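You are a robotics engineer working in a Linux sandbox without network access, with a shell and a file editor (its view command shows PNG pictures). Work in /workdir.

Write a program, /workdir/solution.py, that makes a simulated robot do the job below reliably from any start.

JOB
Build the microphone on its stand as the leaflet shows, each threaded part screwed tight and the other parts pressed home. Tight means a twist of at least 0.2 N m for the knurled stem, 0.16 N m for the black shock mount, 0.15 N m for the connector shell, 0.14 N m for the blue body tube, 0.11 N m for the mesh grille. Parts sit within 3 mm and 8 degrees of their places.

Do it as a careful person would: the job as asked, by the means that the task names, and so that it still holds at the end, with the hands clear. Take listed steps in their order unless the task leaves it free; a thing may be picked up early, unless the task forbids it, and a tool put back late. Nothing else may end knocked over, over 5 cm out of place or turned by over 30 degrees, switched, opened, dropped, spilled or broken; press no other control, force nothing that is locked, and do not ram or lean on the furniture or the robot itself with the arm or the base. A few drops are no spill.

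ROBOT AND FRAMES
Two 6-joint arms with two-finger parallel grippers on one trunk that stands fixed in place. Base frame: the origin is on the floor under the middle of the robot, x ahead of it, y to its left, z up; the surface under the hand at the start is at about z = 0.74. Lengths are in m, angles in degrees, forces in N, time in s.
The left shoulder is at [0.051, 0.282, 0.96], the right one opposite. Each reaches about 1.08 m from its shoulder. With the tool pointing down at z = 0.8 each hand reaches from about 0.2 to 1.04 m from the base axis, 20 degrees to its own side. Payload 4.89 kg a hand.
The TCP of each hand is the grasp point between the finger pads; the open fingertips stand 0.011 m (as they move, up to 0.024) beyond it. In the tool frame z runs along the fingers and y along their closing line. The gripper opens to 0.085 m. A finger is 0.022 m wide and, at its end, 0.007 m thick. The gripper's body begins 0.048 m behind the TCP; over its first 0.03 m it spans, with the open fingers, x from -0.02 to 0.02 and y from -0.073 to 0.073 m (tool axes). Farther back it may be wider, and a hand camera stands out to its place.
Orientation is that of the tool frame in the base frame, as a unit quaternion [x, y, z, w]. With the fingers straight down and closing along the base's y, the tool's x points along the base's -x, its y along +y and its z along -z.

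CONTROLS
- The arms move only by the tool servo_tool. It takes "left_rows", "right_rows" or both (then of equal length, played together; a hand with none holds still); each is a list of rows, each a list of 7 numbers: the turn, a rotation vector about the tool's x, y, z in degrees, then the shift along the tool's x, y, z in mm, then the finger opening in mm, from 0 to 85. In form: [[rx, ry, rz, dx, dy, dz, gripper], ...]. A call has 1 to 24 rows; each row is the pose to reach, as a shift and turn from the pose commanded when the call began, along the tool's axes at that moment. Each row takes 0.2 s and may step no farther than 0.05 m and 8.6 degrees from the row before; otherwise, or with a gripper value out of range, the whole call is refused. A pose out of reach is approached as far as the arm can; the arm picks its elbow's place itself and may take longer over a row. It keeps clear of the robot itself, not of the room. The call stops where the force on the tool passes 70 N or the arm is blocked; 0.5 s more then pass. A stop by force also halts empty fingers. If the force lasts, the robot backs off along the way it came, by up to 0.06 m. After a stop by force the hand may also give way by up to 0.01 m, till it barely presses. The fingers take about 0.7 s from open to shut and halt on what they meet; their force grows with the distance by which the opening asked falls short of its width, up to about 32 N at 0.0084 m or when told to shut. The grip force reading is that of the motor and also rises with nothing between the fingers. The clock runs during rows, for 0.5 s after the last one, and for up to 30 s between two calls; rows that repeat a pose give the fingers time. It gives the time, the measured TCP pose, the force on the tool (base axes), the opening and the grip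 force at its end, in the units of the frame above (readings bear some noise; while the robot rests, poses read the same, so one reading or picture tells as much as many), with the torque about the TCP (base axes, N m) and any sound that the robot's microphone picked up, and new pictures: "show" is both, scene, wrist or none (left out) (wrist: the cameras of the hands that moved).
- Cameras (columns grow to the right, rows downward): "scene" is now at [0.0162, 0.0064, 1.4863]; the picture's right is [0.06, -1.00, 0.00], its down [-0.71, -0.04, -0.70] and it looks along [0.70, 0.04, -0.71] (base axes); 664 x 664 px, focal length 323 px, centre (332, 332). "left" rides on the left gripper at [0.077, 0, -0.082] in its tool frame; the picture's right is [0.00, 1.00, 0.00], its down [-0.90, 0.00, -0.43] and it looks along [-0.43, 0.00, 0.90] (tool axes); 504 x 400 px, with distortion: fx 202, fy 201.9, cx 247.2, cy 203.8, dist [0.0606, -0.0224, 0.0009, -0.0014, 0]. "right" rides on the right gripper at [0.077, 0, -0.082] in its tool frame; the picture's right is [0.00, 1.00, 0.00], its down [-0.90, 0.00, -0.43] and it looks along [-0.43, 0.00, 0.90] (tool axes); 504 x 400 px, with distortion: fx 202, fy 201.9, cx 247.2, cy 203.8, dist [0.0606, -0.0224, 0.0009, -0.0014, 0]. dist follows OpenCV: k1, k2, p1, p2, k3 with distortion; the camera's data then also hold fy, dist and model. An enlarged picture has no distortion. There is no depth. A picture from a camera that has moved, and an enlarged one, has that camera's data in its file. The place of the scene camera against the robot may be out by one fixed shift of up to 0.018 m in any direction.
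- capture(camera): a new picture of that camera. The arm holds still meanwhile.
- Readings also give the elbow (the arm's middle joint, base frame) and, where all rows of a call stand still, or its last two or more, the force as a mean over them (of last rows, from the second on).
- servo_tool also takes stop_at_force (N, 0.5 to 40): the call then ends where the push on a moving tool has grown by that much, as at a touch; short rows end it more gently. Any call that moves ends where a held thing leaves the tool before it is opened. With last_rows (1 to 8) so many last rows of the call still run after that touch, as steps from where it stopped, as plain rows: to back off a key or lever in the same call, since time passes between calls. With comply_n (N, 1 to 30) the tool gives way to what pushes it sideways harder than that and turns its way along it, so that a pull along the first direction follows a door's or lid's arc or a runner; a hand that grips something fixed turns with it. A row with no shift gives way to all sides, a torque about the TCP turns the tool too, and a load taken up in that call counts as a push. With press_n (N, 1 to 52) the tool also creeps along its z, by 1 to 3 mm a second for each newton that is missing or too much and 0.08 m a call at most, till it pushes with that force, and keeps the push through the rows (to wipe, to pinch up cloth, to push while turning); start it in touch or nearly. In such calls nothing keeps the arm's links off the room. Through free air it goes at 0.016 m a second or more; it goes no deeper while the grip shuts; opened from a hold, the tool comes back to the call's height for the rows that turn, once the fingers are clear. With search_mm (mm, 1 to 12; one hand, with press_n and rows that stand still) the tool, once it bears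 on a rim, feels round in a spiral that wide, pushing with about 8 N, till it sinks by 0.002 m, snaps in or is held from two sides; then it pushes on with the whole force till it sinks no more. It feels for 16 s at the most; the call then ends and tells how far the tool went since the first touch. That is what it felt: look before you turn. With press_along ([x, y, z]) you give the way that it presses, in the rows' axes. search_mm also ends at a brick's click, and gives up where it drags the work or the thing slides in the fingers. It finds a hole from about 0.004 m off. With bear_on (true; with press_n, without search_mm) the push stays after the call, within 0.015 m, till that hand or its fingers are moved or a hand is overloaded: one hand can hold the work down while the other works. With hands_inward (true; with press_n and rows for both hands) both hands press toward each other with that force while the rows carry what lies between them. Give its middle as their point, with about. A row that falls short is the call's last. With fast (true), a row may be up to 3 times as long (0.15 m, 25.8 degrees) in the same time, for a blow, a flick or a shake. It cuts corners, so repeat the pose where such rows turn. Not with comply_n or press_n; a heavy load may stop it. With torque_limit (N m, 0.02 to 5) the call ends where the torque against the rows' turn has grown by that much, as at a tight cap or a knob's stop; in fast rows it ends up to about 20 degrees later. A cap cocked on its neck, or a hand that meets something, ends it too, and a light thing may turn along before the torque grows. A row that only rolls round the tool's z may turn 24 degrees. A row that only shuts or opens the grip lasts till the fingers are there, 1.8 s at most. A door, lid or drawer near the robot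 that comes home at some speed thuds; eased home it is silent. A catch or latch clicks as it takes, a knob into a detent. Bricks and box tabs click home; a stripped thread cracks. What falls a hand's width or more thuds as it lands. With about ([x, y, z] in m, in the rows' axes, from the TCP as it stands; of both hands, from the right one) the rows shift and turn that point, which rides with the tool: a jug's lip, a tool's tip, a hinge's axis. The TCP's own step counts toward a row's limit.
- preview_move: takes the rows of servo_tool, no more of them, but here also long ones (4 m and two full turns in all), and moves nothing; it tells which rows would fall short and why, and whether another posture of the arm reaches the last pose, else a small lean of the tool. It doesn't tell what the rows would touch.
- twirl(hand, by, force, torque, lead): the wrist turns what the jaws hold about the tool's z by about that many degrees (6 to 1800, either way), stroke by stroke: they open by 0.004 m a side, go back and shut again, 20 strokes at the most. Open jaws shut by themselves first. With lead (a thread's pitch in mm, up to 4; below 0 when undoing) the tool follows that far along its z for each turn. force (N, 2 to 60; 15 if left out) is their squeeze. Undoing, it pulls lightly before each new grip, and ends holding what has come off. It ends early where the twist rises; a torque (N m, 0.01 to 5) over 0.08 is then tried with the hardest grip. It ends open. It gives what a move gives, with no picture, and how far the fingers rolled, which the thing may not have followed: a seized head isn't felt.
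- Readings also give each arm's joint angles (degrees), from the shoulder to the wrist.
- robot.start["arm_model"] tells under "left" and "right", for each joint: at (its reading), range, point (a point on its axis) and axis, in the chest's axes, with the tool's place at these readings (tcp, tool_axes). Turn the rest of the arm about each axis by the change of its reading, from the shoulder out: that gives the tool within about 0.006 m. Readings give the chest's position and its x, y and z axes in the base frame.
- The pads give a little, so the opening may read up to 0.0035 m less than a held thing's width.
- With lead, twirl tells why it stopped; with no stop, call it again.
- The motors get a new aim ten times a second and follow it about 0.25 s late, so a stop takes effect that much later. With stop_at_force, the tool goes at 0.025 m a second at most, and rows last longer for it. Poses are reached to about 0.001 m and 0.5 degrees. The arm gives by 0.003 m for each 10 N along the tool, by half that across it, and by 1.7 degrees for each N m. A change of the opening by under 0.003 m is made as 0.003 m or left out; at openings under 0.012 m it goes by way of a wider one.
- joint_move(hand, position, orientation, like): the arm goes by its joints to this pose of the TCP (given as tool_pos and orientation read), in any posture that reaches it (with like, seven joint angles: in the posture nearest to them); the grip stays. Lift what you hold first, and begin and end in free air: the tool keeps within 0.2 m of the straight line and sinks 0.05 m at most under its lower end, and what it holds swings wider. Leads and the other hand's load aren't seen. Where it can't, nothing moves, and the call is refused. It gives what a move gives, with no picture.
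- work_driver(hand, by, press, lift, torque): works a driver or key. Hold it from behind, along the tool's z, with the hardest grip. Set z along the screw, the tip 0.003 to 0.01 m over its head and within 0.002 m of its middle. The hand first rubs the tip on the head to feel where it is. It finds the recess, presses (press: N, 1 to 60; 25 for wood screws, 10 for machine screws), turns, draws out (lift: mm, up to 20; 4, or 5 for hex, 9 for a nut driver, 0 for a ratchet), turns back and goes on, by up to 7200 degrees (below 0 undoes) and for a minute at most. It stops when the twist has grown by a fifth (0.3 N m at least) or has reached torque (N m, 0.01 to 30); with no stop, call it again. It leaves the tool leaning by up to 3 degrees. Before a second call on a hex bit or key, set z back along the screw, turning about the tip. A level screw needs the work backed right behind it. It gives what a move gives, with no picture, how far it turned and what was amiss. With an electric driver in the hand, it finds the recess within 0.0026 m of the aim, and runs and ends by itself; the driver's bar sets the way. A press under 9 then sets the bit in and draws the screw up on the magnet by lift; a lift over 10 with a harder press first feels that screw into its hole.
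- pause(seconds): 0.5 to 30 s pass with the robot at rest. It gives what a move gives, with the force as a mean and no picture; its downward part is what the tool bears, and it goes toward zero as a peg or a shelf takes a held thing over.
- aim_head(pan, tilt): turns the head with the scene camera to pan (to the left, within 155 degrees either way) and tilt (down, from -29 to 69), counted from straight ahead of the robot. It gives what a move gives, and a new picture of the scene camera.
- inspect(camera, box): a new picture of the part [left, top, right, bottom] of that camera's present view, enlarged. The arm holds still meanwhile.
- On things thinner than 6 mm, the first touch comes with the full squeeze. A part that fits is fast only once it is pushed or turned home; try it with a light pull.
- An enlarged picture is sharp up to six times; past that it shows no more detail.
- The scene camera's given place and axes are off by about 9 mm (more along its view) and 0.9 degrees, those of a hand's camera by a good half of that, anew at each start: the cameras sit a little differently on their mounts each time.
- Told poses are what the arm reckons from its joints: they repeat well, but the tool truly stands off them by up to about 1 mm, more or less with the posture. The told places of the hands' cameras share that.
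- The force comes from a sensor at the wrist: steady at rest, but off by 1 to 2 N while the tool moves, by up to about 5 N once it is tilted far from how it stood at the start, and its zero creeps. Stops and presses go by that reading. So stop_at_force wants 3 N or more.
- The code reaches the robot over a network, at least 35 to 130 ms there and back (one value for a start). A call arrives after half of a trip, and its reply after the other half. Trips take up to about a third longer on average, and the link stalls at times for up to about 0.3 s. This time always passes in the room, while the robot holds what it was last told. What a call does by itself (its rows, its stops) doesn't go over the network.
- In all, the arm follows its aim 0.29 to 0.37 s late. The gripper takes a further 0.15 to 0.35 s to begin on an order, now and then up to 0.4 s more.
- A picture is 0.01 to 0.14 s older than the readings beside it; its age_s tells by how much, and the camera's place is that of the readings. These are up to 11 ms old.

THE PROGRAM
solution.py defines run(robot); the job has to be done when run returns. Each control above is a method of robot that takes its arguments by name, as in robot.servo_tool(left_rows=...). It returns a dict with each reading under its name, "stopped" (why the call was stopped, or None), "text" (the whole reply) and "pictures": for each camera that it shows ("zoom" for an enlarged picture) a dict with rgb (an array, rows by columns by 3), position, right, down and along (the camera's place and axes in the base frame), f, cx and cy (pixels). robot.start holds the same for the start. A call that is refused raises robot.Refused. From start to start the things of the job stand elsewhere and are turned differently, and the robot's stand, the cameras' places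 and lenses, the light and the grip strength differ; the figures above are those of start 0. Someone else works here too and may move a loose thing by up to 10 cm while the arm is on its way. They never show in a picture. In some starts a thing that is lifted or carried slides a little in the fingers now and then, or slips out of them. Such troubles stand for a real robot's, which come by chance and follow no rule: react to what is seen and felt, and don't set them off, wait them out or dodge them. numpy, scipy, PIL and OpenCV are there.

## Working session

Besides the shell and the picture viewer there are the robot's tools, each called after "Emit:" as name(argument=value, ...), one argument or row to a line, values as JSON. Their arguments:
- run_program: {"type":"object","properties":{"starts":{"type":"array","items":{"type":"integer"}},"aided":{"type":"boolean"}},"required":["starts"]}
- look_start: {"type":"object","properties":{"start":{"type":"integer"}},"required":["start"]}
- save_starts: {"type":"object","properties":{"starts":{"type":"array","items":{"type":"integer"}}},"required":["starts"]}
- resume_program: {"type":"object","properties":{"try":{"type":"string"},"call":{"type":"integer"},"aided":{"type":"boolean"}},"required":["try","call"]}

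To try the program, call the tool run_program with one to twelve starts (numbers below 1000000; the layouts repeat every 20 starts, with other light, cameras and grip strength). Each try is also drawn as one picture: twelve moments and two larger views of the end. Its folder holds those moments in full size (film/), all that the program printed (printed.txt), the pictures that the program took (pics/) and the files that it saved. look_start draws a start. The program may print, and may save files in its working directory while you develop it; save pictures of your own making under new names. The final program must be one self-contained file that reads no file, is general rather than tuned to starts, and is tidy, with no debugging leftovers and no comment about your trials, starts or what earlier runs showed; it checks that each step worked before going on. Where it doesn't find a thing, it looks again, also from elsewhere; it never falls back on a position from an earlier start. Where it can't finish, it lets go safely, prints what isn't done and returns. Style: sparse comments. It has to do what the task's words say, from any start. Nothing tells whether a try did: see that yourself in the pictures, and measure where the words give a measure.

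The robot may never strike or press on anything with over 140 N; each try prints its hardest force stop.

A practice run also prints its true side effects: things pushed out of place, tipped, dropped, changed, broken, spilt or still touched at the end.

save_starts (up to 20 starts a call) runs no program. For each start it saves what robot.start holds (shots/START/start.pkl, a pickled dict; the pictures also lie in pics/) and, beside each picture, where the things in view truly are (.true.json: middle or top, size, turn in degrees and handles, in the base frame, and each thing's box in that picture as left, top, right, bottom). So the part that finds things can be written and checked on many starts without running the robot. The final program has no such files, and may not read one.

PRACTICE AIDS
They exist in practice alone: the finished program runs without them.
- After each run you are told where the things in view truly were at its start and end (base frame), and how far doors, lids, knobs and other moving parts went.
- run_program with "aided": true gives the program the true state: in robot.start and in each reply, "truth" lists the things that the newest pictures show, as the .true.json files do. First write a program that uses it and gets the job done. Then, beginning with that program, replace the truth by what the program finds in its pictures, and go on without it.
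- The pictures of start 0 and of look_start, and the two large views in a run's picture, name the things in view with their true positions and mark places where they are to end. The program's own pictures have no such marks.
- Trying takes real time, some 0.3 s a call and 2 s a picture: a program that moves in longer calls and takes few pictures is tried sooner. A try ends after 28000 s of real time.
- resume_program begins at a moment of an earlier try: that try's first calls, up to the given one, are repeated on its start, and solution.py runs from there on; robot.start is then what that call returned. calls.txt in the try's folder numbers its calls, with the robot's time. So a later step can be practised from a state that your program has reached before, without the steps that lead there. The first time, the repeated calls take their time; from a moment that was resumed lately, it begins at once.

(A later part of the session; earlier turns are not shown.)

```bash
cd /workdir; wc -l src/*.py; cat solution.py; cat dev/wrap.py; cat build.py
```

```text
  122 src/a_geom.py
  122 src/b_arm.py
  124 src/c_shapes.py
   85 src/d_parts.py
  322 src/e_vision.py
  248 src/f_hand.py
  323 src/g_world.py
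  180 src/h_plan.py
  416 src/i_job.py
 1942 total
import sys; sys.path.insert(0,'/workdir/dev'); import wrap as WR
from full import *
_cs=Job.check_stack; done=[]
def cs(j,hand):
    if not done:
        done.append(1); hand.line(shifted(hand.aim,np.array([0.1,-0.18,0]))); p=hand.held; hand.held=None; p.hint=pos(hand.aim); hand.grip(0.03); hand.rest(2); raise Trouble('test drop')
    _cs(j,hand)
Job.check_stack=cs
def run(robot): WR.run(robot,resume=('050_start18','popscreen'),limit=3)
"""Development wrapper: logs what the job does, against the truth where aided."""
import sys,os,time,pickle,functools,traceback; sys.path.insert(0,'/workdir/dev')
import full
from full import *
from mock import named
from vt import draw
np.set_printoptions(precision=2,suppress=True,linewidth=220)
S=type('S',(),dict(n=0,truth={},t=0,depth=0,job=None,pic=0,verbose=False,stop=None,troubles=0,limit=4,holds=[]))
LOG=open('log.txt','w')
def say(*a): print('%4d %5.0f'%(S.n,S.t),*a,flush=True,file=LOG)
class Spy:
    def __init__(s,robot): s._r=robot; s.start=robot.start; s.Refused=robot.Refused
    def __getattr__(s,k):
        def f(**kw):
            if S.troubles>S.limit or S.n>2600: say('GUARD'); raise SystemExit
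            r=getattr(s._r,k)(**kw); S.n+=1; S.t=r.get('t',S.t)
            if k=='inspect': S.pic=r['pictures']['zoom']
            if 'truth' in r and r.get('pictures'): S.truth.update(named(r['truth']))
            extra=[l[:90] for l in r['text'].split('\n') if l.startswith(('heard','fingers rolled','sound'))]
            h=kw.get('hand') or ('left' if 'left_rows' in kw else 'right')
            if k=='twirl' and not r['stopped']: S.tw=getattr(S,'tw',[])+[r['fingers rolled']]
            elif k=='twirl': say(' . twirl',sum(getattr(S,'tw',[])),'+',r['fingers rolled'],r['stopped'][:18],'z%.1f'%((r[h+'_tool_pos'][2]-BOARD)/MM),'j6',r[h+'_joint angles'][6],'w%.1f'%(r[h+'_width']/MM)); S.tw=[]
            elif r.get('stopped') and not ('stop_at_force' in kw or 'torque_limit' in kw): say(' . STOP',r['stopped'][:150],r[h+'_force'])
            elif extra or kw.get('press_n',0)>2 or 'torque_limit' in kw:
                say(' .',k[:5],{a:b for a,b in kw.items() if a in('press_n','torque_limit')} or '',extra or '',(r['stopped'] or '')[:18],'z%.1f'%((r[h+'_tool_pos'][2]-BOARD)/MM),'F',r[h+'_force'],'tz',r[h+'_wrist_torque'][2],'j6',r[h+'_joint angles'][6],'w%.1f'%(r[h+'_width']/MM))
            return r
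        return f
def err(th,T=None):
    T=th.T if T is None else T
    t=S.truth.get(th.name)
    if T is None: return 'lost'
    if not t: return ''
    c=pos(T) if th.name=='foot' else th.centre(T); d=(c-t['centre'])/MM
    if th.name=='foot': return 'err %s yaw %.1f'%(d[:2],wrap(heading(axis_of(T,0))-t['yaw']))
    return 'err %s tilt %.0f/%.0f'%(d,angle_between(axis_of(T),EZ),t['tilt'])+(' yaw %.1f'%wrap(heading(axis_of(T,0))-t['yaw'],180) if th.name in('transformer','circuit board','capsule','pop screen') else '')
def hook(cls,name,before=None,after=None):
    f=getattr(cls,name)
    @functools.wraps(f)
    def g(*a,**k):
        if before: before(*a,**k)
        try: r=f(*a,**k)
        except Trouble as e:
            if not hasattr(e,'told'): say('!! in',name,e,[f.name for f in traceback.extract_tb(e.__traceback__)[1:] if f.name!='g'])
            e.told=1; S.troubles+=name=='build_in' or name=='secure'; raise
        if after: after(r,*a,**k)
        return r
    setattr(cls,name,g)
last={}
def _fit(r,views,thing,*a,**k):
    last['fit']=(r,views,thing,thing.T)
    if len(views)==1 and a[1:2]==(MM,) and a[0][0]>1: say('  ',thing.name,shot('blade'))
hook(full,'fit',after=_fit)
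def shot(tag):
    r,views,th,T=last['fit']; keep=th.T; th.T=T
    cv2.imwrite('o%04d_%s.jpg'%(S.n,tag.replace(' ','')),np.hstack([draw(v,[th]) for v in views])[...,::-1]); th.T=keep
    return 'm%s'%r
def _rating(r,*a,**k): last['rating']=last.get('rating',[])[-3:]+[r]
hook(World,'rating',after=_rating)
hook(World,'calibrate',after=lambda r,w,h:say('calibrated',h.name,pos(h.eye.fix)/MM,rotvec(rot(h.eye.fix)),shot('cal'),err(w.stack),'mat',h.eye.mat))
hook(World,'find_rest',after=lambda r,w,t:[say('  ',th.name,err(th)) for th in w.things.values() if th.T is None or th.name in S.truth and th.name!='foot' and norm((th.centre()-S.truth[th.name]['centre'])[:2])>.004] and 0 or say('surveyed; missing',[t.name for t in w.missing()]))
def _find(r,w,views,th,tilts,places):
    if r[1] is not None and (r[0]<.9 or len(views)==1): say('  find',th.name,len(views),'%.2f'%r[0],err(th,r[1]))
hook(World,'find',after=_find)
hook(World,'sight',after=lambda r,w,h,th:say('sight',h.name,th.name,shot('sight'+th.name),np.array(last['rating'][-2:]),err(th)))
hook(World,'sight_stack',after=lambda r,w,h,*a:say('stack',h.name,shot('stack'),err(w.stack)))
hook(World,'sight_foot',after=lambda r,w,h,*a:say('foot',h.name,err(w.stack)))
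hook(Job,'sight_upright',after=lambda r,j,h,th:say('upright',th.name,shot('up'+th.name),err(th),'over seat',np.array(j.over_seat(j.todo[0],th.T))/MM))
def _save(j,joint):
    say('=====',joint.name,'cpu %.0f'%time.process_time()); w=j.world; hs=w.hands; keep=(w.robot,[h.reply for h in hs])
    w.robot=None
    for h in hs: h.robot=None; h.reply={k:v for k,v in h.reply.items() if k!='pictures'}
    pickle.dump(j,open('job_%s_%d.pkl'%(joint.name.replace(' ',''),S.n),'wb'))
    w.robot=keep[0]
    for h in hs: h.robot=keep[0]
    if S.stop==joint.name: raise SystemExit
hook(Job,'insist',before=_save)
hook(Job,'build_in'); hook(Job,'secure')
hook(Job,'carry_out',before=lambda j,m:m.thing.seen_by is m.hand and say('shift',m.thing.name,m.hand.name,'cost %.1f'%m.cost,'lean %.0f->%.0f'%(angle_between(axis_of(m.thing.T@m.grasp.T),-EZ),angle_between(axis_of(m.goal@m.grasp.T),-EZ)),'tilt %.0f'%angle_between(axis_of(m.goal),EZ),'w%.0f'%(m.grasp.width/MM),'to',pos(m.goal)[:2]))
def dump(h,kind,**k):
    p={a:b for a,b in S.pic.items() if a!='rgb'}; p['png']=cv2.imencode('.jpg',S.pic['rgb'],[1,97])[1]
    S.holds.append(dict(k,kind=kind,n=S.n,pic=p,tool=h.pose,hold=h.hold,width=h.width,fix=h.eye.fix,mat=h.eye.mat,name=h.held.name,truth=S.truth.get(h.held.name)))
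    pickle.dump(S.holds,open('holds.pkl','wb'))
hook(Job,'take',after=lambda r,j,h,p,g:(say('took',p.name,'w%.1f'%(h.width/MM),'f',h.read('finger_force'),'marks',len(h.imprint[0]),err(p,h.pose@h.hold)),dump(h,'take')))
hook(View,'likeness',after=lambda r,*a:last.update(like=last['like']+[r]))
def _held(r,j,h):
    b=last['hold']; p=h.held; L=np.array(last['like']); dump(h,'check',before=b)
    d=(p.centre(h.hold)-p.centre(b))/MM
    if len(L): say('  SLID' if r or norm(d)>.1 else '  hold','%.2f/%.2f'%(L[20,10*L.shape[1]//51],L.max()),*([d,r] if r or norm(d)>.1 else []),err(p,h.pose@h.hold))
hook(Job,'check_hold',before=lambda j,h:last.update(hold=h.hold,like=[]),after=_held)
def _tight(r,j,h,joint,*a):
    if S.truth and S.verbose: h.robot.capture(camera=h.name); say('   yaws',[(k,S.truth[k]['yaw']) for k in ('foot','stem','mount','shell','tube','grille') if k in S.truth and (k==joint.name or k not in j.world.things or k=='foot')])
hook(Job,'stroke',after=_tight)
hook(Job,'check_stack',after=lambda r,j,h:say('  hover',shot('hover'),(pos(last['fit'][3])-pos(j.world.stack.T))/MM))
hook(Job,'see_blade',after=lambda r,j,h,*a:say('  blade',(pos(h.hold)-pos(last['hold']))/MM,err(h.held,h.pose@h.hold)))
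def _touch(r,h,way,step,force=4):
    if force==3.5 and h.held: j=S.job; say('  hop',(pos(h.pose@h.hold)-pos(j.seat(j.todo[0],j.todo[0].rim)))/MM,'S' if r else '',h.read('force'))
hook(Hand,'touch',after=_touch)
def run(robot,resume=None,stop=None,verbose=False,limit=4):
    spy=Spy(robot); S.stop,S.verbose,S.limit=stop,verbose,limit
    if resume:
        import glob; f=glob.glob('/workdir/runs/%s*/job_%s_*.pkl'%resume)[0]; S.n=int(f[:-4].split('_')[-1])
        st=pickle.load(open('/workdir/shots/0/start.pkl','rb')); spy.start={**st,**robot.start,'pictures':st['pictures']}
        j=pickle.load(open(f,'rb')); j.world.robot=spy; j.todo=[J for J in JOINTS if J.name in [t[0] for t in j.todo]]
        for h in j.world.hands: h.robot=spy
        S.job=j; World.begin=lambda s:0; Job.__init__=lambda s,r:(s.__dict__.update(j.__dict__),setattr(S,'job',s))[0]
    else: hook(Job,'do',before=lambda j:setattr(S,'job',j))
    try: full.run(spy)
    except SystemExit: pass
    except Exception: traceback.print_exc(file=sys.stdout)
    say('end cpu %.0f'%time.process_time()); print('left:',[j.name for j in S.job.todo],S.n,'calls')
import glob,sys
text='\n\n'.join(open(f).read().strip('\n')+'\n' for f in sorted(glob.glob('/workdir/src/*.py')))
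open('/workdir/dev/full.py','w').write(text)
if 'final' in sys.argv: open('/workdir/solution.py','w').write(text)
```

```bash
cd /workdir; cat src/g_world.py
```

```text
# ---------------------------------------------------------------- the bench and what lies on it

TRUNK = [Solid(pose([-0.05, 0, 0.4]), [0.26, 0.6, 0.4]), Solid(pose([-0.02, 0, 1.2]), [0.04, 0.4]),
         Solid(pose([-0.02, 0, 1.5]), [0.08, 0.06])]
SURROUNDINGS = [Solid(pose([0, 0.57, 0.5]), [2, 0.1, 1]), Solid(pose([1.17, 0, 0.5]), [0.1, 2, 1]),
                Solid(pose([-1.03, 0.1, 0]), [0.4, 0.4, 0.12])]
FLAT = [3, 3, FIXED, FIXED, FIXED, 5]
STEP = 4 * MM
LIKELY, SURE, PLAIN = 0.3, 0.7, 1.1


class World:
    """Keeps the pose of every thing, and finds it out with the cameras."""

    def __init__(self, robot):
        self.robot, self.scene = robot, Eye()
        self.things = {name: Thing(name) for name in STANCES}
        self.bench, self.stack = Thing("bench"), self.things["foot"]
        left, right = self.hands = [Hand(robot, name, self) for name in ("left", "right")]
        left.other, right.other = right, left

    def known(self, ignore=()):
        return [thing for thing in self.things.values() if thing.T is not None and thing not in ignore]

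    def missing(self):
        return [thing for thing in self.things.values()
                if thing.T is None and all(hand.held is not thing for hand in self.hands)]

    def placed(self, *ignore):
        return self.bench.placed()[1:] + [piece for thing in self.known(ignore) for piece in thing.placed()]

    def solids(self, ignore=()):
        return (TRUNK + [solid.at(self.bench.T) for solid in SURROUNDINGS + self.bench.solids[1:]]
                + [solid.at(thing.T) for thing in self.known(ignore) for solid in thing.solids])

    def distance(self, points, ignore=()):
        return np.min([solid.distance(points) for solid in self.solids(ignore)], axis=0)

    def height(self, points, radii=0.0):
        """How far balls stay above the board or the table."""
        local = np.abs((points - pos(self.bench.T)) @ rot(self.bench.T))
        beyond = np.maximum(local[..., 0] - BOARD_HALF[0], local[..., 1] - BOARD_HALF[1])
        return points[..., 2] - radii - np.where(beyond < radii + 4 * MM, BOARD, TABLE)

    def below(self, points):
        return points - np.multiply.outer(self.height(points), EZ)

    def runway(self, thing):
        """How far a part could roll or creep before it tips over the board's edge."""
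        if thing is self.stack or self.on_stack(thing):
            return np.inf
        inside = BOARD_HALF - np.abs(apply(inv(self.bench.T), thing.centre()[None])[0, :2])
        if not thing.round or abs(thing.tilt - 90) > 20:
            return inside[1] + 0.02
        return np.min(inside / np.maximum(np.abs(unit(np.cross(axis_of(thing.T), EZ) @ rot(self.bench.T))[:2]), 0.5))

    def hands_for(self, point, first=None):
        return sorted(self.hands, key=lambda hand: (hand is not first, -point[1] * hand.chain.mirror[1]))

    def begin(self):
        for hand in self.hands:
            hand.follow([shifted(hand.aim, EZ * 0.06), hand.home])
        self.find_bench()
        tiles = self.tiles()
        self.find_in_holder(tiles)
        self.stack.T = self.find(tiles, self.stack, STANCES["foot"], self.places())[1]
        if self.stack.T is None:
            raise Trouble("the foot is not on the bench")
        wide = [self.calibrate(hand) for hand in self.hands]
        for span in (0.04, 0.02, 0.008, 0.004):
            fit(wide, self.bench, [20, 20, FIXED, FIXED, FIXED, 1.5], span, self.placed()[len(self.bench.pieces) - 1:])
        both = Thing("bench")
        both.T = self.bench.T
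        both.add("foot", inv(self.bench.T) @ self.stack.T)
        for span, play in ((0.05, 12), (0.025, 8), (0.008, 5), (0.003, 3)):
            fit(tiles, both, [FIXED] * 6, span, eye_play=[play] * 3 + [play / 10] * 3)
        self.things[POP].T = None
        self.find_rest(tiles)

    def find_bench(self):
        starts = pose([0, 0, BOARD], turn(EZ, np.arange(-114, -65, 2.0)))
        for pan in (None, 0, 20, -20):
            reply = self.robot.capture(camera="scene") if pan is None else self.robot.aim_head(pan=pan, tilt=50)
            view = View(reply["pictures"]["scene"], self.scene)
            if search([view], self.bench, starts, grid(0.35, 0.35, 0.008) + [0.7, 0, 0], 0.008, grain=40) > 0.25:
                for span in (0.015, 0.006):
                    fit([view], self.bench, [15, 15, FIXED, FIXED, FIXED, 2], span, eye_play=[0.1, 0.1, 8, 1, 1, 1])
                return self.learn_mat(view)
        raise Trouble("the work board is not in sight")

    def learn_mat(self, view):
        points = apply(self.bench.T, grid(*(BOARD_HALF - 0.04), 0.01))
        u, v = view.project(points[view.sees(points, self.placed())]).astype(int).T
        view.eye.mat = np.median(view.rgb[v, u], axis=0)

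    def calibrate(self, hand):
        """Learns from views of the foot how a hand's camera truly sits; returns a wide view of the bench."""
        foot, others = self.stack, self.placed(self.stack)
        views = self.look(hand, foot.centre(), 0.135, 4, 0.11, foot) + self.look(hand, foot.centre(), 0.12, 2, 0.22, foot)
        hand.eye.fix, start, places = np.eye(4), foot.T, []
        for view in views[:4]:
            search([view], foot, start[None], grid(0.06, 0.06, STEP), STEP, others, grain=20)
            places.append(pos(foot.T))
        foot.T = pose(np.mean(places, axis=0), rot(start))
        for span in (0.016, 0.008, 0.003, 0.002, 0.001):
            if span == 0.002:
                self.find_socket(views)
            match = fit(views, foot, [8, 8, FIXED, FIXED, FIXED, 2], span, others, eye_play=[4, 4, 5, 0.6, 0.6, 0.6])
        if np.median(match) < 0.3:
            raise Trouble(f"the {hand.name} camera doesn't make out the foot")
        wide = hand.picture(foot.centre(), 1.0)
        self.learn_mat(wide)
        return wide

    def find_socket(self, views):
        poses = self.stack.T @ pose(R=turn(EZ, np.arange(0, 360, 2.0)))
        choose(views, self.stack, poses, PIECES["foot"][2:], self.placed(self.stack))

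    def places(self):
        return self.below(apply(self.bench.T, grid(0.48, 0.285, STEP)))

    def tiles(self):
        """Enlarged views from the head that together cover the bench."""
        for hand in self.hands:
            hand.park()
        whole, tiles = View(self.robot.capture(camera="scene")["pictures"]["scene"], self.scene), []
        for x in (-0.32, 0, 0.32):
            for y in (-0.17, 0.11):
                uv = whole.project(apply(self.bench.T, Box("mat", (420, 350, 60), (x / MM, y / MM, 30)).hull()))
                middle, half = (uv.min(axis=0) + uv.max(axis=0)) / 2, max(np.ptp(uv, axis=0).max() / 2, 55)
                box = np.clip(np.r_[middle - half, middle + half], 0, np.tile(whole.size, 2)).astype(int)
                tiles.append(View(self.robot.inspect(camera="scene", box=box.tolist())["pictures"]["zoom"], self.scene))
        return tiles

    def survey(self):
        """Finds anew every thing that isn't held; what the head can't see is taken to be where it was."""
        tiles = self.tiles()
        for thing in self.things.values():
            thing.seen_by = None
        for thing in [thing for thing in self.known() if not self.still_there(tiles, thing)]:
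            thing.T, thing.hint = None, thing.centre()
        self.find_rest(tiles)

    def still_there(self, tiles, thing):
        view, others, T = facing_view(tiles, thing.centre()), self.placed(thing), thing.T
        if self.on_stack(thing) or view.sees(view.surface(thing, T)[0], others).mean() < 0.4:
            return True
        search([view], thing, T[None], grid(0.006, 0.006, 2 * MM), 2 * MM, others)
        there = self.rating([view], thing, fit([view], thing, FLAT, 2 * MM, others)) > LIKELY
        thing.T = T
        return there

    def on_stack(self, thing):
        stack = self.stack
        return thing is not stack and stack.T is not None and stack.distance(pos(inv(stack.T) @ thing.T)) < 0.012 < (
            self.height(pos(thing.T)))

    def find_rest(self, tiles):
        """Finds what is missing; the hands look where the head is unsure, then where it can't see, then all over."""
        places = self.places()
        local = apply(inv(self.bench.T), places)
        likely = np.where((np.abs(local[:, 0]) < BOARD_HALF[0]) & (local[:, 1] < 0.08), 1.0, 0.05)
        unvisited = np.ones(len(places), bool)
        for count in range(30):
            if count < 10 and (count == 0 or all(thing.hint is None for thing in self.missing())):
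                self.find_all(tiles, places[unvisited], SURE)
            if not self.missing():
                return
            if hinted := next((thing for thing in self.missing() if thing.hint is not None), None):
                point, hinted.hint = self.below(hinted.hint), None
            else:
                seen = np.any([self.shown(tile, places) for tile in tiles], axis=0)
                weights = likely * unvisited * np.where(seen, 0.03, 1) * (self.distance(places + EZ * 0.01) > 0.01)
                weights = weights.reshape(-1, len(np.unique(local[:, 0].round(4))))
                point = places[ndimage.gaussian_filter(weights, 0.03 / STEP).argmax()]
            unvisited &= norm(places - point) > 0.03
            try:
                views = self.look(self.hands_for(point)[0], point + EZ * 0.015, 0.13, 1, 0.15)
            except Trouble:
                continue
            self.find_all(views, places, LIKELY)
            unvisited &= ~self.shown(views[0], places, 0.035)

    def shown(self, view, places, margin=0.015):
        others = self.placed()
        return np.all([view.sees(places + EZ * 0.015 + way * margin, others) for way in (EX, -EX, EY, -EY)], axis=0)

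    def find_all(self, views, places, least):
        """Plain finds count at once, weaker ones where nothing else lies, and the weakest are kept as hints."""
        if self.things[POP] in self.missing():
            self.find_in_holder(views)
        for kinds in (slice(0, 1), slice(1, None)):
            finds = [(*self.find(views, thing, STANCES[thing.name][kinds], places), thing)
                     for thing in self.missing() if STANCES[thing.name][kinds]]
            for rating, T, thing in sorted(finds, key=lambda find: -find[0]):
                if thing.T is None and T is not None and self.has_room(thing, thing.centre(T)):
                    thing.T, thing.hint = (T, None) if rating >= least else (None, thing.centre(T))

    def has_room(self, thing, centres):
        return self.distance(centres) > 0.35 * np.ptp(thing.hull, axis=0).min()

    def holder(self):
        return self.bench.T @ pose([*HOLDER * MM, 2 * MM])

    def find_in_holder(self, views):
        pop = self.things[POP]
        pop.T = self.holder()
        view, others = facing_view(views, pop.centre()), self.placed(pop)
        search([view], pop, pop.T[None], grid(0.016, 0.016, 2 * MM), 2 * MM, others)
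        if self.rating([view], pop, fit([view], pop, FLAT, 4 * MM, others)) < LIKELY:
            pop.T = None

    def find(self, views, thing, tilts, places):
        """Searches the places for a thing, each in the view that shows it best; returns the best rating and pose."""
        others, starts = self.placed(), thing.stances(tilts, 12)
        lift = thing.centre(starts).mean(axis=0)
        places = places[self.has_room(thing, places + lift)]
        owners = np.abs([view.project(places + lift) / view.size - 0.5 for view in views]).max(axis=-1).argmin(axis=0)
        scores = np.full(len(places), -2.0)
        for k, view in enumerate(views):
            own = np.flatnonzero(owners == k)
            own = own[np.isinf(first_hit(view.blockers + others, pos(view.T), places[own] + lift - pos(view.T))[0])]
            scores[own] = rate(view, thing, starts, places[own], STEP, loose=True).max(axis=0)
        best, found = LIKELY, None
        for _ in range(8):
            j = scores.argmax()
            if scores[j] < -0.6 or best > PLAIN:
                break
            scores[norm(places - places[j]) < 0.012] = -2
            rating = self.locate([views[owners[j]]], thing, tilts, places[j], max(0.006, thing.reach / 10))
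            rating -= 0.15 * sum(norm(thing.centre() - place) < 0.015 for place in thing.refuted)
            if rating > best:
                best, found = rating, thing.T
        thing.T, thing.hint = (found, None) if best > PLAIN else (None, thing.hint)
        return best, found

    def locate(self, views, thing, tilts, place, half):
        """Fits a resting thing near a place; returns how well it fits."""
        others = self.placed(thing)
        search(views, thing, thing.stances(tilts, 6), place + grid(half, half, 2 * MM), 2 * MM, others)
        fit(views, thing, FLAT, 3 * MM, others)
        if thing.name in ENDS and abs(thing.tilt - 90) < 20:
            middle, marks = ENDS[thing.name]
            choose(views, thing, [thing.T, thing.T @ pose([0, 0, 2 * middle * MM], turn(EY, 180))], marks, others)
        return self.rating(views, thing, fit(views, thing, FLAT, 1.5 * MM, others))

    def rating(self, views, thing, match):
        """Under 0.3 by chance, and about 1 or more where a loose thing is plainly at its pose."""
        others, centre = self.placed(thing), thing.centre()
        evidence = [view.evidence(thing, thing.T, max(2, round(MM / view.pixel(centre))), STILL,
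                                  view.blockers + others, 16, loose=True) for view in views]
        return np.mean(evidence) + np.mean(match) + FAINT.get(thing.name, 0)

    def look(self, hand, point, radius, count=2, distance=0.07, thing=None):
        """Views of a point from different sides, with the tool as upright and near as may be."""
        leans = [(0, EX)] + [(lean, turn(EZ, bearing)[0]) for lean in (20, 40) for bearing in range(0, 360, 45)]
        R = np.concatenate([turn(axis, lean) @ turn(EZ, np.arange(0, 360, 30.0)) @ DOWN for lean, axis in leans])
        aims = [(x, 0, distance + more) for x in (0, 0.06) for more in (0, 0.035, 0.08, 0.14)]
        poses = np.concatenate([pose(point - R @ aim, R) for aim in aims])
        costs = np.repeat([10 * x + 12 * (z - distance) for x, _, z in aims], len(R))
        costs = costs + angle_between(axis_of(poses), -EZ) / 15
        eyes, others = pos(poses @ CAMERA), self.placed(thing)
        for offset in 0.3 * min(radius, 0.05) * np.array([EX, -EX, EY, -EY]):
            costs += first_hit(others, point + offset, eyes - point - offset)[0] < 1
        if thing is not None:
            costs += 4 * (first_hit(thing.placed(), point, eyes - point)[0] < 1) * (thing.distance(
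                apply(inv(thing.T), point[None]))[0] > 0)
        views, hand.opening = [], WIDEST
        for _ in range(count):
            total = costs + 0.3 * hand.effort(poses) + 3 * hand.distrust(poses)
            for view in views:
                total += 3 * np.exp(-(angle_between(eyes - point, pos(view.T) - point) / 32) ** 2)
            T = next((T for T in free_poses(hand, poses[np.argsort(total)], 0.012) if hand.route(T)), None)
            if T is None:
                raise Trouble(f"the {hand.name} hand has no place to look from")
            hand.travel(T)
            views.append(hand.picture(point, radius))
        return views

    def sight(self, hand, thing):
        """Measures a loose part from close by."""
        before, centre, tilt = thing.T, thing.centre(), thing.tilt
        views = self.look(hand, centre, thing.reach + 0.02, 2, max(thing.reach, 0.05) + centre[2] - BOARD, thing)
        stances = STANCES[thing.name]
        for tilts in ([stance for stance in stances if abs(stance - tilt) < 25] or stances, stances):
            rating = self.locate(views, thing, tilts, self.below(centre), 0.018)
            resting = thing.T
            for span in (6 * MM, 3 * MM, 1.5 * MM):
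                match = fit(views, thing, [3, 3, 3, 6, 6, 3], span, self.placed(thing))
            leaning = self.rating(views, thing, match)
            if leaning < rating + 0.1 or gap(resting, thing.T)[1] < 3:
                thing.T = resting
            if max(rating, leaning) > LIKELY:
                thing.seen_by = hand
                return
        thing.T = before
        thing.lose()

    def sight_foot(self, hand):
        """Measures where the foot stands and how it is turned."""
        foot = pos(self.stack.T) + EZ * 0.02
        views = self.look(hand, foot, 0.11, 2, 0.09 + 0.5 * self.stack.hull[:, 2].max())
        self.sight_stack(hand, views, 0.014)
        self.find_socket(views)
        fit(views, self.stack, FLAT, 2 * MM, self.placed(self.stack))

    def sight_stack(self, hand, views, half=0.008):
        stack, others = self.stack, self.placed(self.stack)
        search(views, stack, stack.T[None], grid(half, half, 2 * MM), 2 * MM, others, grain=30)
        for span in (3 * MM, 1.5 * MM):
            match = fit(views, stack, [3, 3, FIXED, FIXED, FIXED, 1], span, others)
        if np.mean(match) < 0.25:
            stack.lose()
        stack.seen_by = hand


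def facing_view(views, point):
    return min(views, key=lambda view: np.abs(view.project(point) / view.size - 0.5).max())


def free_poses(hand, poses, room):
    for i in range(0, len(poses), 100):
        yield from poses[i:i + 100][hand.clearance(poses[i:i + 100]) > room]
```

```bash
cd /workdir; cat src/i_job.py
```

```text
# ---------------------------------------------------------------- the job

SQUEEZE = 0.011
LEAD = 1.0
STROKE = 120


class Job:
    def __init__(self, robot):
        self.world, self.todo = World(robot), list(JOINTS)

    def do(self):
        self.world.begin()
        while self.todo:
            self.insist(self.todo[0])
            self.todo.pop(0)

    def insist(self, joint):
        for attempt in range(9):
            try:
                if attempt:
                    self.let_go(keep=POP)
                    self.world.survey()
                self.secure()
                return self.build_in(joint)
            except Trouble as trouble:
                print(f"{joint.name}: {trouble}")
        raise Trouble(f"the {joint.name} would not go in")

    def secure(self):
        """Moves the parts that lie so near the board's edge that they could fall."""
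        world = self.world
        for thing in sorted(world.known(), key=world.runway):
            for _ in range(4):
                if not thing.moves and world.runway(thing) < 0.03 and (move := best_move(world, thing)):
                    self.carry_out(move)

    def seat(self, joint, height=None):
        aside = -SOCKET if joint.name == POP else 0
        return self.world.stack.T @ pose(np.array([0, aside, joint.seat if height is None else height]) * MM)

    def over_seat(self, joint, T):
        """How far a pose of the part lies beside its seat, and above it."""
        offset = pos(T) - pos(self.seat(joint))
        return norm(offset[:2]), offset[2]

    def build_in(self, joint):
        world, part = self.world, self.world.things[joint.name]
        if world.stack.T is None:
            raise Trouble("the foot is nowhere to be seen")
        if hand := next((hand for hand in world.hands if hand.held is part), None):
            world.sight_foot(hand.other)
            hand.other.park()
        else:
            hand, grasp = self.prepare(joint, part)
            self.take(hand, part, grasp)
        beside, above = self.over_seat(joint, hand.pose @ hand.hold)
        snapped = False
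        if beside > 3 * MM or above > (joint.inside - joint.seat) * MM:
            self.lift(hand)
            snapped = self.mate(hand, joint)
        sure = self.screw(hand, joint) if joint.twist else self.push_home(hand, joint) or snapped
        self.release(hand, part, self.seat(joint, joint.rest))
        self.verify(hand, joint, part, (4 if sure else 2) * MM)
        world.stack.add(part.name, inv(world.stack.T) @ self.seat(joint))
        del world.things[part.name]

    def prepare(self, joint, part):
        """Gets the part to stand where it can be taken from above; returns the hand and the grasp."""
        world, turned = self.world, not joint.keyed
        for _ in range(24):
            if part.T is None:
                part.T = self.seat(joint, joint.rest)
            hand, grasp = self.from_above(joint, part)
            if hand is None and part.seen_by is None:
                self.sight_part(world.hands_for(part.centre())[0], part)
            elif hand is None:
                self.carry_out(self.next_move(joint, part))
            elif not turned:
                world.sight_foot(hand)
                turned, world.stack.seen_by = True, None
            elif world.stack.seen_by is not hand:
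                point = pos(self.seat(joint, joint.rim))
                world.sight_stack(hand, world.look(hand, point, 0.05))
            elif part.seen_by is not hand:
                self.sight_part(hand, part)
            else:
                return hand, grasp
        raise Trouble(f"the {part.name} can't be got ready")

    def sight_part(self, hand, part):
        if self.world.on_stack(part) or (part.name == POP and part.tilt < 20):
            self.sight_upright(hand, part)
        else:
            self.world.sight(hand, part)

    def sight_upright(self, hand, part):
        """Measures a part that sticks in something."""
        world, others = self.world, self.world.placed(part)
        top = part.hull[:, 2].max()
        radius = min(part.reach, 0.05)
        point = apply(part.T, EZ[None] * max(top - radius, top / 2))[0]
        views = world.look(hand, point, radius + 0.025, 2, 0.05 + min(radius, top / 2), part)
        start, found = part.T, []
        for aside, lean in ((0, FIXED), (8, 3))[not world.on_stack(part):]:
            shifts = np.concatenate([grid(aside * MM, aside * MM, 2 * MM) + EZ * z * MM for z in range(-8, 13, 2)])
            search(views, part, start[None], shifts, 2 * MM, others, grain=int(part.reach / radius * 12))
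            for span in (4 * MM, 2 * MM, MM):
                match = fit(views, part, [0.5 + aside / 3] * 2 + [3, lean, lean, 3], span, others)
            found.append((np.mean(match) + 0.1 * (aside == 0), part.T))
        match, part.T = max(found, key=lambda find: find[0])
        if match < 0.3:
            part.lose()
        part.seen_by = hand

    def top_grasps(self, part):
        ignore = (self.world.stack,) * bool(self.world.on_stack(part))
        for hand in self.world.hands_for(part.centre(), part.seen_by):
            yield from ((hand, grasp) for grasp in feasible(hand, part, seating_grasps(part), ignore))

    def from_above(self, joint, part):
        """A hand and an upright grasp that serve both to take the part and to set it in."""
        return next(((hand, grasp) for hand, grasp in self.top_grasps(part)
                     if self.seat_for(hand, joint, inv(grasp.T)) is not None), (None, None))

    def next_move(self, joint, part):
        """The next move toward building a part in: of the part itself, or of another that is in the way."""
        world, move = self.world, None
        if any(self.top_grasps(part)):
            move = clearing_move(world, pos(self.seat(joint)), part)
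        move = move or freeing_move(world, part)
        if move is None:
            raise Trouble(f"no hand can get at the {part.name}")
        return move

    def seat_for(self, hand, joint, hold):
        """The part's seat, turned so that the hand has the most room there."""
        seats = self.seat(joint) @ pose(R=turn(EZ, np.arange(0, 360, 180.0 if joint.keyed else 15.0)))
        tools, ignore = seats @ inv(hold), (self.world.things[joint.name], self.world.stack)[:1 + (joint.name != POP)]
        moves = [shifted(tools, EZ * rise) for rise in (0, 0.04, 0.09)]
        moves += [tools @ pose(R=turn(EZ, roll)) for roll in range(20, STROKE + 21, 30) if joint.twist]
        held, hand.held = hand.held, None
        room = np.min([hand.clearance(T, min(joint.width * MM + 0.02, WIDEST), ignore) for T in moves], axis=0)
        hand.held = held
        costs = hand.effort(tools) + hand.distrust(tools) - 200 * np.minimum(room, 0.012)
        return seats[np.where(room > 0, costs, np.inf).argmin()] if room.max() > 0 else None

    def take(self, hand, part, grasp):
        T = part.T @ grasp.T
        hand.travel(T @ pose([0, 0, -APPROACH]), grasp.opening)
        hand.settle(hand.aim)
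        part.seen_by = None
        if hand.feel(T, 4 * MM) and gap(hand.pose, T)[0] > 2.5 * MM:
            hand.fail(f"something is in the way of the fingers at the {part.name}")
        hand.rest()
        hold = squared(inv(hand.pose) @ part.T, inv(grasp.T), part)
        hand.grip(grasp.width - SQUEEZE)
        if not -6 * MM < hand.width - grasp.width < 2.5 * MM:
            hand.fail(f"the fingers did not get hold of the {part.name}")
        view, T = self.hold_view(hand, part, hold), hand.pose @ hold
        shifts = np.outer(np.arange(-14, 15) * MM, unit(np.cross(axis_of(hand.pose, 1), EZ)))
        scores = rate(view, part, T[None], shifts, MM, view.blockers + self.world.placed(part), 16)[0]
        if scores.max() > scores[norm(shifts) < 3.5 * MM].max() + 0.15:
            raise Trouble(f"the {part.name} has moved")
        hand.held, hand.hold, part.T = part, hold, None
        hand.imprint, hand.down = view.imprint(part, T), -EZ @ rot(hand.pose)

    def lift(self, hand):
        if hand.feel(shifted(hand.aim, EZ * 0.03), 3 * MM, 12):
            hand.fail(f"the {hand.held.name} doesn't come free")

    @staticmethod
    def hold_view(hand, part, hold):
        return hand.picture(part.centre(hand.pose @ hold), min(part.reach + 0.015, 0.06))

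    def check_hold(self, hand):
        """Takes note if the part has slid or turned in the fingers, and tells by what angle it turned."""
        if len(hand.imprint[0]) < 30:
            return 0
        view, down = self.hold_view(hand, hand.held, hand.hold), -EZ @ rot(hand.pose)
        ways = unit(np.linspace(hand.down, down, 1 + 2 * (angle_between(hand.down, down) > 15)) * [1, 0, 1])
        slides = (np.arange(-10, 41)[:, None, None] * 0.4 * MM * ways).reshape(-1, 3)
        angles, pads = 2.4 * np.sinh(np.linspace(-3, 3, 41)), pose([0, 0, fingertip(hand.width) - 0.01])
        turned = pads @ pose(R=turn(EY, angles)) @ inv(pads) @ hand.hold
        scores = np.array([view.likeness(hand.imprint, hand.pose @ shifted(T, slides)) for T in turned])
        scores -= 0.05 * np.tanh(2 * np.abs(angles))[:, None] + 0.002 * np.abs(angles)[:, None]
        scores -= 0.03 * np.tanh(norm(slides) / MM) + 0.003 * norm(slides) / MM
        i, j = np.unravel_index(scores.argmax(), scores.shape)
        hand.hold, hand.down = shifted(turned[i], slides[j]), down
        return abs(angles[i])

    def check_stack(self, hand):
        """Makes sure, with the part over it, that the stand hasn't been moved."""
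        stack, T = self.world.stack, self.world.stack.T
        view = hand.picture(pos(T) + EZ * 0.03, 0.11)
        others = self.world.placed(stack) + hand.held.placed(hand.pose @ hand.hold)
        before = fit([view], stack, [FIXED] * 6, MM, others)[0]
        search([view], stack, T[None], grid(0.03, 0.03, 2 * MM), 2 * MM, others, grain=30)
        match = fit([view], stack, [3, 3, FIXED, FIXED, FIXED, 1], 3 * MM, others)[0]
        moved, stack.T = gap(stack.T, T)[0], T
        if max(before, match) < 0.2 or (moved > 2.5 * MM and match > before + 0.08):
            raise Trouble("the stand has been moved")

    def carry_out(self, move):
        """Moves a thing as planned, or first has a close look at it, after which the plan may change."""
        hand, thing = move.hand, move.thing
        if thing.seen_by is not hand:
            return self.world.sight(hand, thing)
        thing.moves += abs(thing.tilt - angle_between(axis_of(move.goal), EZ)) < 45
        self.take(hand, thing, move.grasp)
        self.lift(hand)
        self.put_down(hand, move.goal)

    def put_down(self, hand, goal):
        hand.travel(shifted(goal @ inv(hand.hold), EZ * 0.025))
        self.check_hold(hand)
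        T = goal @ inv(hand.hold)
        hand.line(shifted(T, EZ * 0.02))
        if not hand.feel(shifted(T, EZ * 3 * MM), 3 * MM):
            hand.feel(shifted(T, -EZ * 4 * MM), 0.7 * MM, 4)
        self.release(hand, hand.held, goal)

    def release(self, hand, part, T):
        hand.held = None
        hand.grip(max(hand.opening, hand.width + 0.012 * (hand.opening < hand.width - MM)))
        hand.rest(0.8)
        part.T, part.seen_by = T, None
        hand.line(hand.aim @ pose([0, 0, -APPROACH]), 0.008)

    def mate(self, hand, joint):
        """Brings the held part over its seat and feels for the way in: touch, rise, shift a little, touch again.

        Tells whether the part has snapped home already."""
        seat = self.seat_for(hand, joint, hand.hold)
        if seat is None:
            raise Trouble("the hand has no room over the stand")
        rim, depth = shifted(seat, EZ * (joint.rim - joint.seat) * MM), (joint.rim - joint.inside) * MM

        def over(offset):
            return shifted(rim @ inv(hand.hold), offset)

        def where():
            return pos(hand.pose @ hand.hold) - pos(rim)

        def check():
            if self.check_hold(hand) > 3:
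                raise Trouble("the part has turned in the fingers")

        if joint.name == POP:
            self.see_blade(hand, over(EZ * 0.025), -axis_of(self.world.stack.T, 1))
            hand.travel(over(EZ * 0.025))
        else:
            hand.travel(over(EZ * (BOARD + self.world.stack.hull[:, 2].max() - pos(rim)[2] + 0.02)))
            self.check_stack(hand)
            check()
        if hand.feel(over(EZ * 0.014), 4 * MM):
            raise Trouble("the part met something above its place")
        hand.settle(over(EZ * 0.012))
        hand.rest()
        bias, field = where() * [1, 1, 0], grid(4 * MM, 4 * MM, 0.1 * MM)
        belief = 1 / (1 + (norm(field) / (0.8 * MM)) ** 2) ** 2
        hand.feel(over(EZ * 3 * MM - bias), 2 * MM)
        for count in range(45):
            if where()[2] > (4.5 if count == 0 else 1.2) * MM:
                check()
            if where()[2] > 4.5 * MM:
                raise Trouble("the part met something above its place")
            guess = field[ndimage.gaussian_filter(belief.reshape(81, 81), 3).argmax()]
            T = over(guess - bias + EZ * (1.5 * MM + max(where()[2], 0) * (count > 0)))
            hand.servo([shifted(hand.aim, EZ * max(0, pos(T)[2] - pos(hand.aim)[2])),
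                        shifted(T, np.array([1.5, -1.5, 1]) * MM), T])
            hand.touch(-EZ * (where()[2] + depth + 1.5 * MM), 0.3 * MM, 3.5)
            landed = where()
            if landed[2] > -depth and joint.nudge and hand.press(joint.nudge * (1 + count / 40)):
                return True
            if where()[2] < -depth:
                check()
            if where()[2] < -depth:
                return False
            bias += (landed - guess) * [1, 1, 0] / (count + 2)
            away = norm((field - landed)[:, :2]) / MM
            belief *= 1 - 0.9 / (1 + np.exp(np.minimum((away - 0.4) / 0.05, 50)))
            if landed[2] < -2.2 * MM:
                belief *= 0.1 + np.exp(-(away / 0.7) ** 2)
        hand.fail("the part found no way in")

    def see_blade(self, hand, T, outward):
        """Measures the far end of the pop screen against the foot, from a pose beside it."""
        poses = shifted(T, 0.075 * turn(EZ, np.array([0, 40, -40, 80, -80])) @ outward)
        hand.travel(poses[np.minimum(hand.clearance(poses), 0.015).argmax()])
        self.check_stack(hand)
        self.check_hold(hand)
        stack, held = self.world.stack, hand.pose @ hand.hold
        blade, foot = Thing("blade"), Thing("foot")
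        others = stack.placed()[len(foot.pieces):] + hand.held.placed(held)[len(blade.pieces):]
        roll = FIXED if from_top(hand.hold) else 6
        for thing, start, point, radius, play, spin in ((blade, held, pos(held) + EZ * 0.02, 0.03, 6, roll),
                                                        (foot, stack.T, pos(stack.T) + 0.05 * outward, 0.07, 2, FIXED)):
            views, starts = [hand.picture(point, radius)], start @ pose(R=turn(EZ, np.arange(-3, 4) * spin))
            search(views, thing, starts, grid(play * MM, play * MM, MM), MM, others, grain=50)
            for span in (2 * MM, MM):
                match = fit(views, thing, [play, play, FIXED, FIXED, FIXED, spin], span, others)[0]
            thing.T = thing.T if match > 0.3 else start
        hand.hold = inv(hand.pose) @ shifted(blade.T, pos(stack.T) - pos(foot.T))

    def above_seat(self, hand, joint):
        return self.over_seat(joint, hand.pose @ hand.hold)[1]

    def push_home(self, hand, joint):
        """Tells whether the part was heard to snap in."""
        hand.feel(shifted(hand.aim, -EZ * max(self.above_seat(hand, joint) + MM, MM)), MM)
        snapped = hand.heard("snap")
        for force in (joint.push, joint.push + 8):
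            snapped |= hand.press(force, 10)
            if snapped or self.above_seat(hand, joint) < 0.5 * MM:
                break
        return snapped

    def screw(self, hand, joint):
        """Runs the thread down and tightens it; tells whether it took as many turns as it should."""
        hand.feel(shifted(hand.aim, -EZ * max(self.above_seat(hand, joint) - MM, MM)), 0.7 * MM, 4)
        slid = pos(hand.hold)[2] - joint.tips * MM - fingertip(joint.width * MM)
        part, start, hand.held, turned, firm = hand.held, rot(hand.pose), None, 0, 0
        part.T = self.seat(joint, joint.rest)
        for stroke in range(7):
            rolled, resisted = hand.twirl(STROKE, LEAD)
            self.roll_back(hand, start, max(slid, 0) * (stroke == 0))
            turned += rolled
            if resisted:
                break
        for _ in range(20):
            # A quick stroke springs back from the thread's end, so the last strokes are slow ones.
            slow = resisted
            rolled, resisted = self.stroke(hand, joint, *((1, joint.twist) if slow else (4, 0.16)))
            turned += rolled
            firm = firm + (1 + slow) * resisted if slow or resisted else 0
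            if slow and firm >= 4:
                return turned > 800
        raise Trouble("the thread did not get tight")

    @staticmethod
    def roll_back(hand, R, sink=0.0):
        T = pose(pos(hand.aim) - EZ * sink, R)
        hand.servo(between(hand.aim, T, int(gap(hand.aim, T)[1] / 8) + 1))

    def stroke(self, hand, joint, step, torque):
        """Turns with the hardest grip; returns the angle turned and whether the torque was reached."""
        start, opening = rot(hand.aim), hand.opening
        hand.grip(joint.width * MM - SQUEEZE)
        reached = hand.servo(hand.aim @ pose(R=turn(EZ, np.arange(1, 25.0) * step)), torque_limit=torque)
        rolled = norm(rotvec(start.T @ rot(hand.aim)))
        hand.grip(opening)
        self.roll_back(hand, start)
        return rolled, reached

    def verify(self, hand, joint, part, tolerance):
        part.T = self.seat(joint)
        self.sight_upright(hand, part)
        beside, above = self.over_seat(joint, part.T)
        if beside > 3 * MM or not -4 * MM < above < tolerance or part.tilt > 5:
            raise Trouble(f"it sits {beside / MM:.1f} mm beside and {above / MM:.1f} mm above its place")
        self.world.stack.seen_by = None

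    def let_go(self, keep=None):
        """Puts down what a hand holds and gets the fingers clear."""
        for hand in self.world.hands:
            if hand.held is None:
                if gap(hand.aim, hand.home)[0] > 0.01 and hand.clearance(hand.aim[None])[0] < 0.01:
                    hand.grip(hand.width + 0.008)
                    hand.feel(hand.aim @ pose([0, 0, -APPROACH]), 4 * MM, 10)
            elif hand.feel(shifted(hand.aim, EZ * 0.03), 3 * MM, 12):
                self.release(hand, hand.held, hand.pose @ hand.hold)
            elif hand.held.name != keep:
                self.put_down(hand, self.resting_place(hand))

    def resting_place(self, hand):
        part, grasp = hand.held, Grasp(inv(hand.hold), hand.width, hand.width + 0.012, 0)
        if part.name == POP and from_top(hand.hold):
            return self.world.holder()
        part.T, hand.held = hand.pose @ hand.hold, None
        moves = [plan_move(hand, part, [grasp], *goals_for(self.world, part, tilt))
                 for tilt in [0] * (part.name != POP) + list(STANCES[part.name])]
        hand.held, part.T = part, None
        if not any(moves):
            raise Trouble(f"there is no place to put the {part.name} down")
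        return next(filter(None, moves)).goal


def from_top(hold):
    return angle_between(axis_of(hold), -EZ) < 20


def squared(hold, planned, part):
    """The part's pose in the hand once the pads have centred it."""
    if len(GRIPS[part.name]) and GRIPS[part.name][0][0] is None and abs(axis_of(planned)[1]) < 0.5:
        R = swing(axis_of(hold), axis_of(hold) * [1, 0, 1]) @ rot(hold)
    else:
        line = EY @ rot(planned)
        R = swing(rot(hold) @ line, EY) @ rot(hold)
    contact = apply(inv(planned), np.array([[0, 0, fingertip(0.03) - 0.008]]))[0]
    p = apply(hold, contact[None])[0] * [1, 0, 1]
    return pose(p - R @ contact, R)


def run(robot):
    job = Job(robot)
    try:
        job.do()
    except (Trouble, robot.Refused) as trouble:
        print(f"Stopped: {trouble}. Not built in: {', '.join(joint.name for joint in job.todo)}.")
    try:
        job.let_go()
        for hand in job.world.hands:
            hand.park()
    except (Trouble, robot.Refused) as trouble:
        print(f"The hands are not clear: {trouble}.")
```

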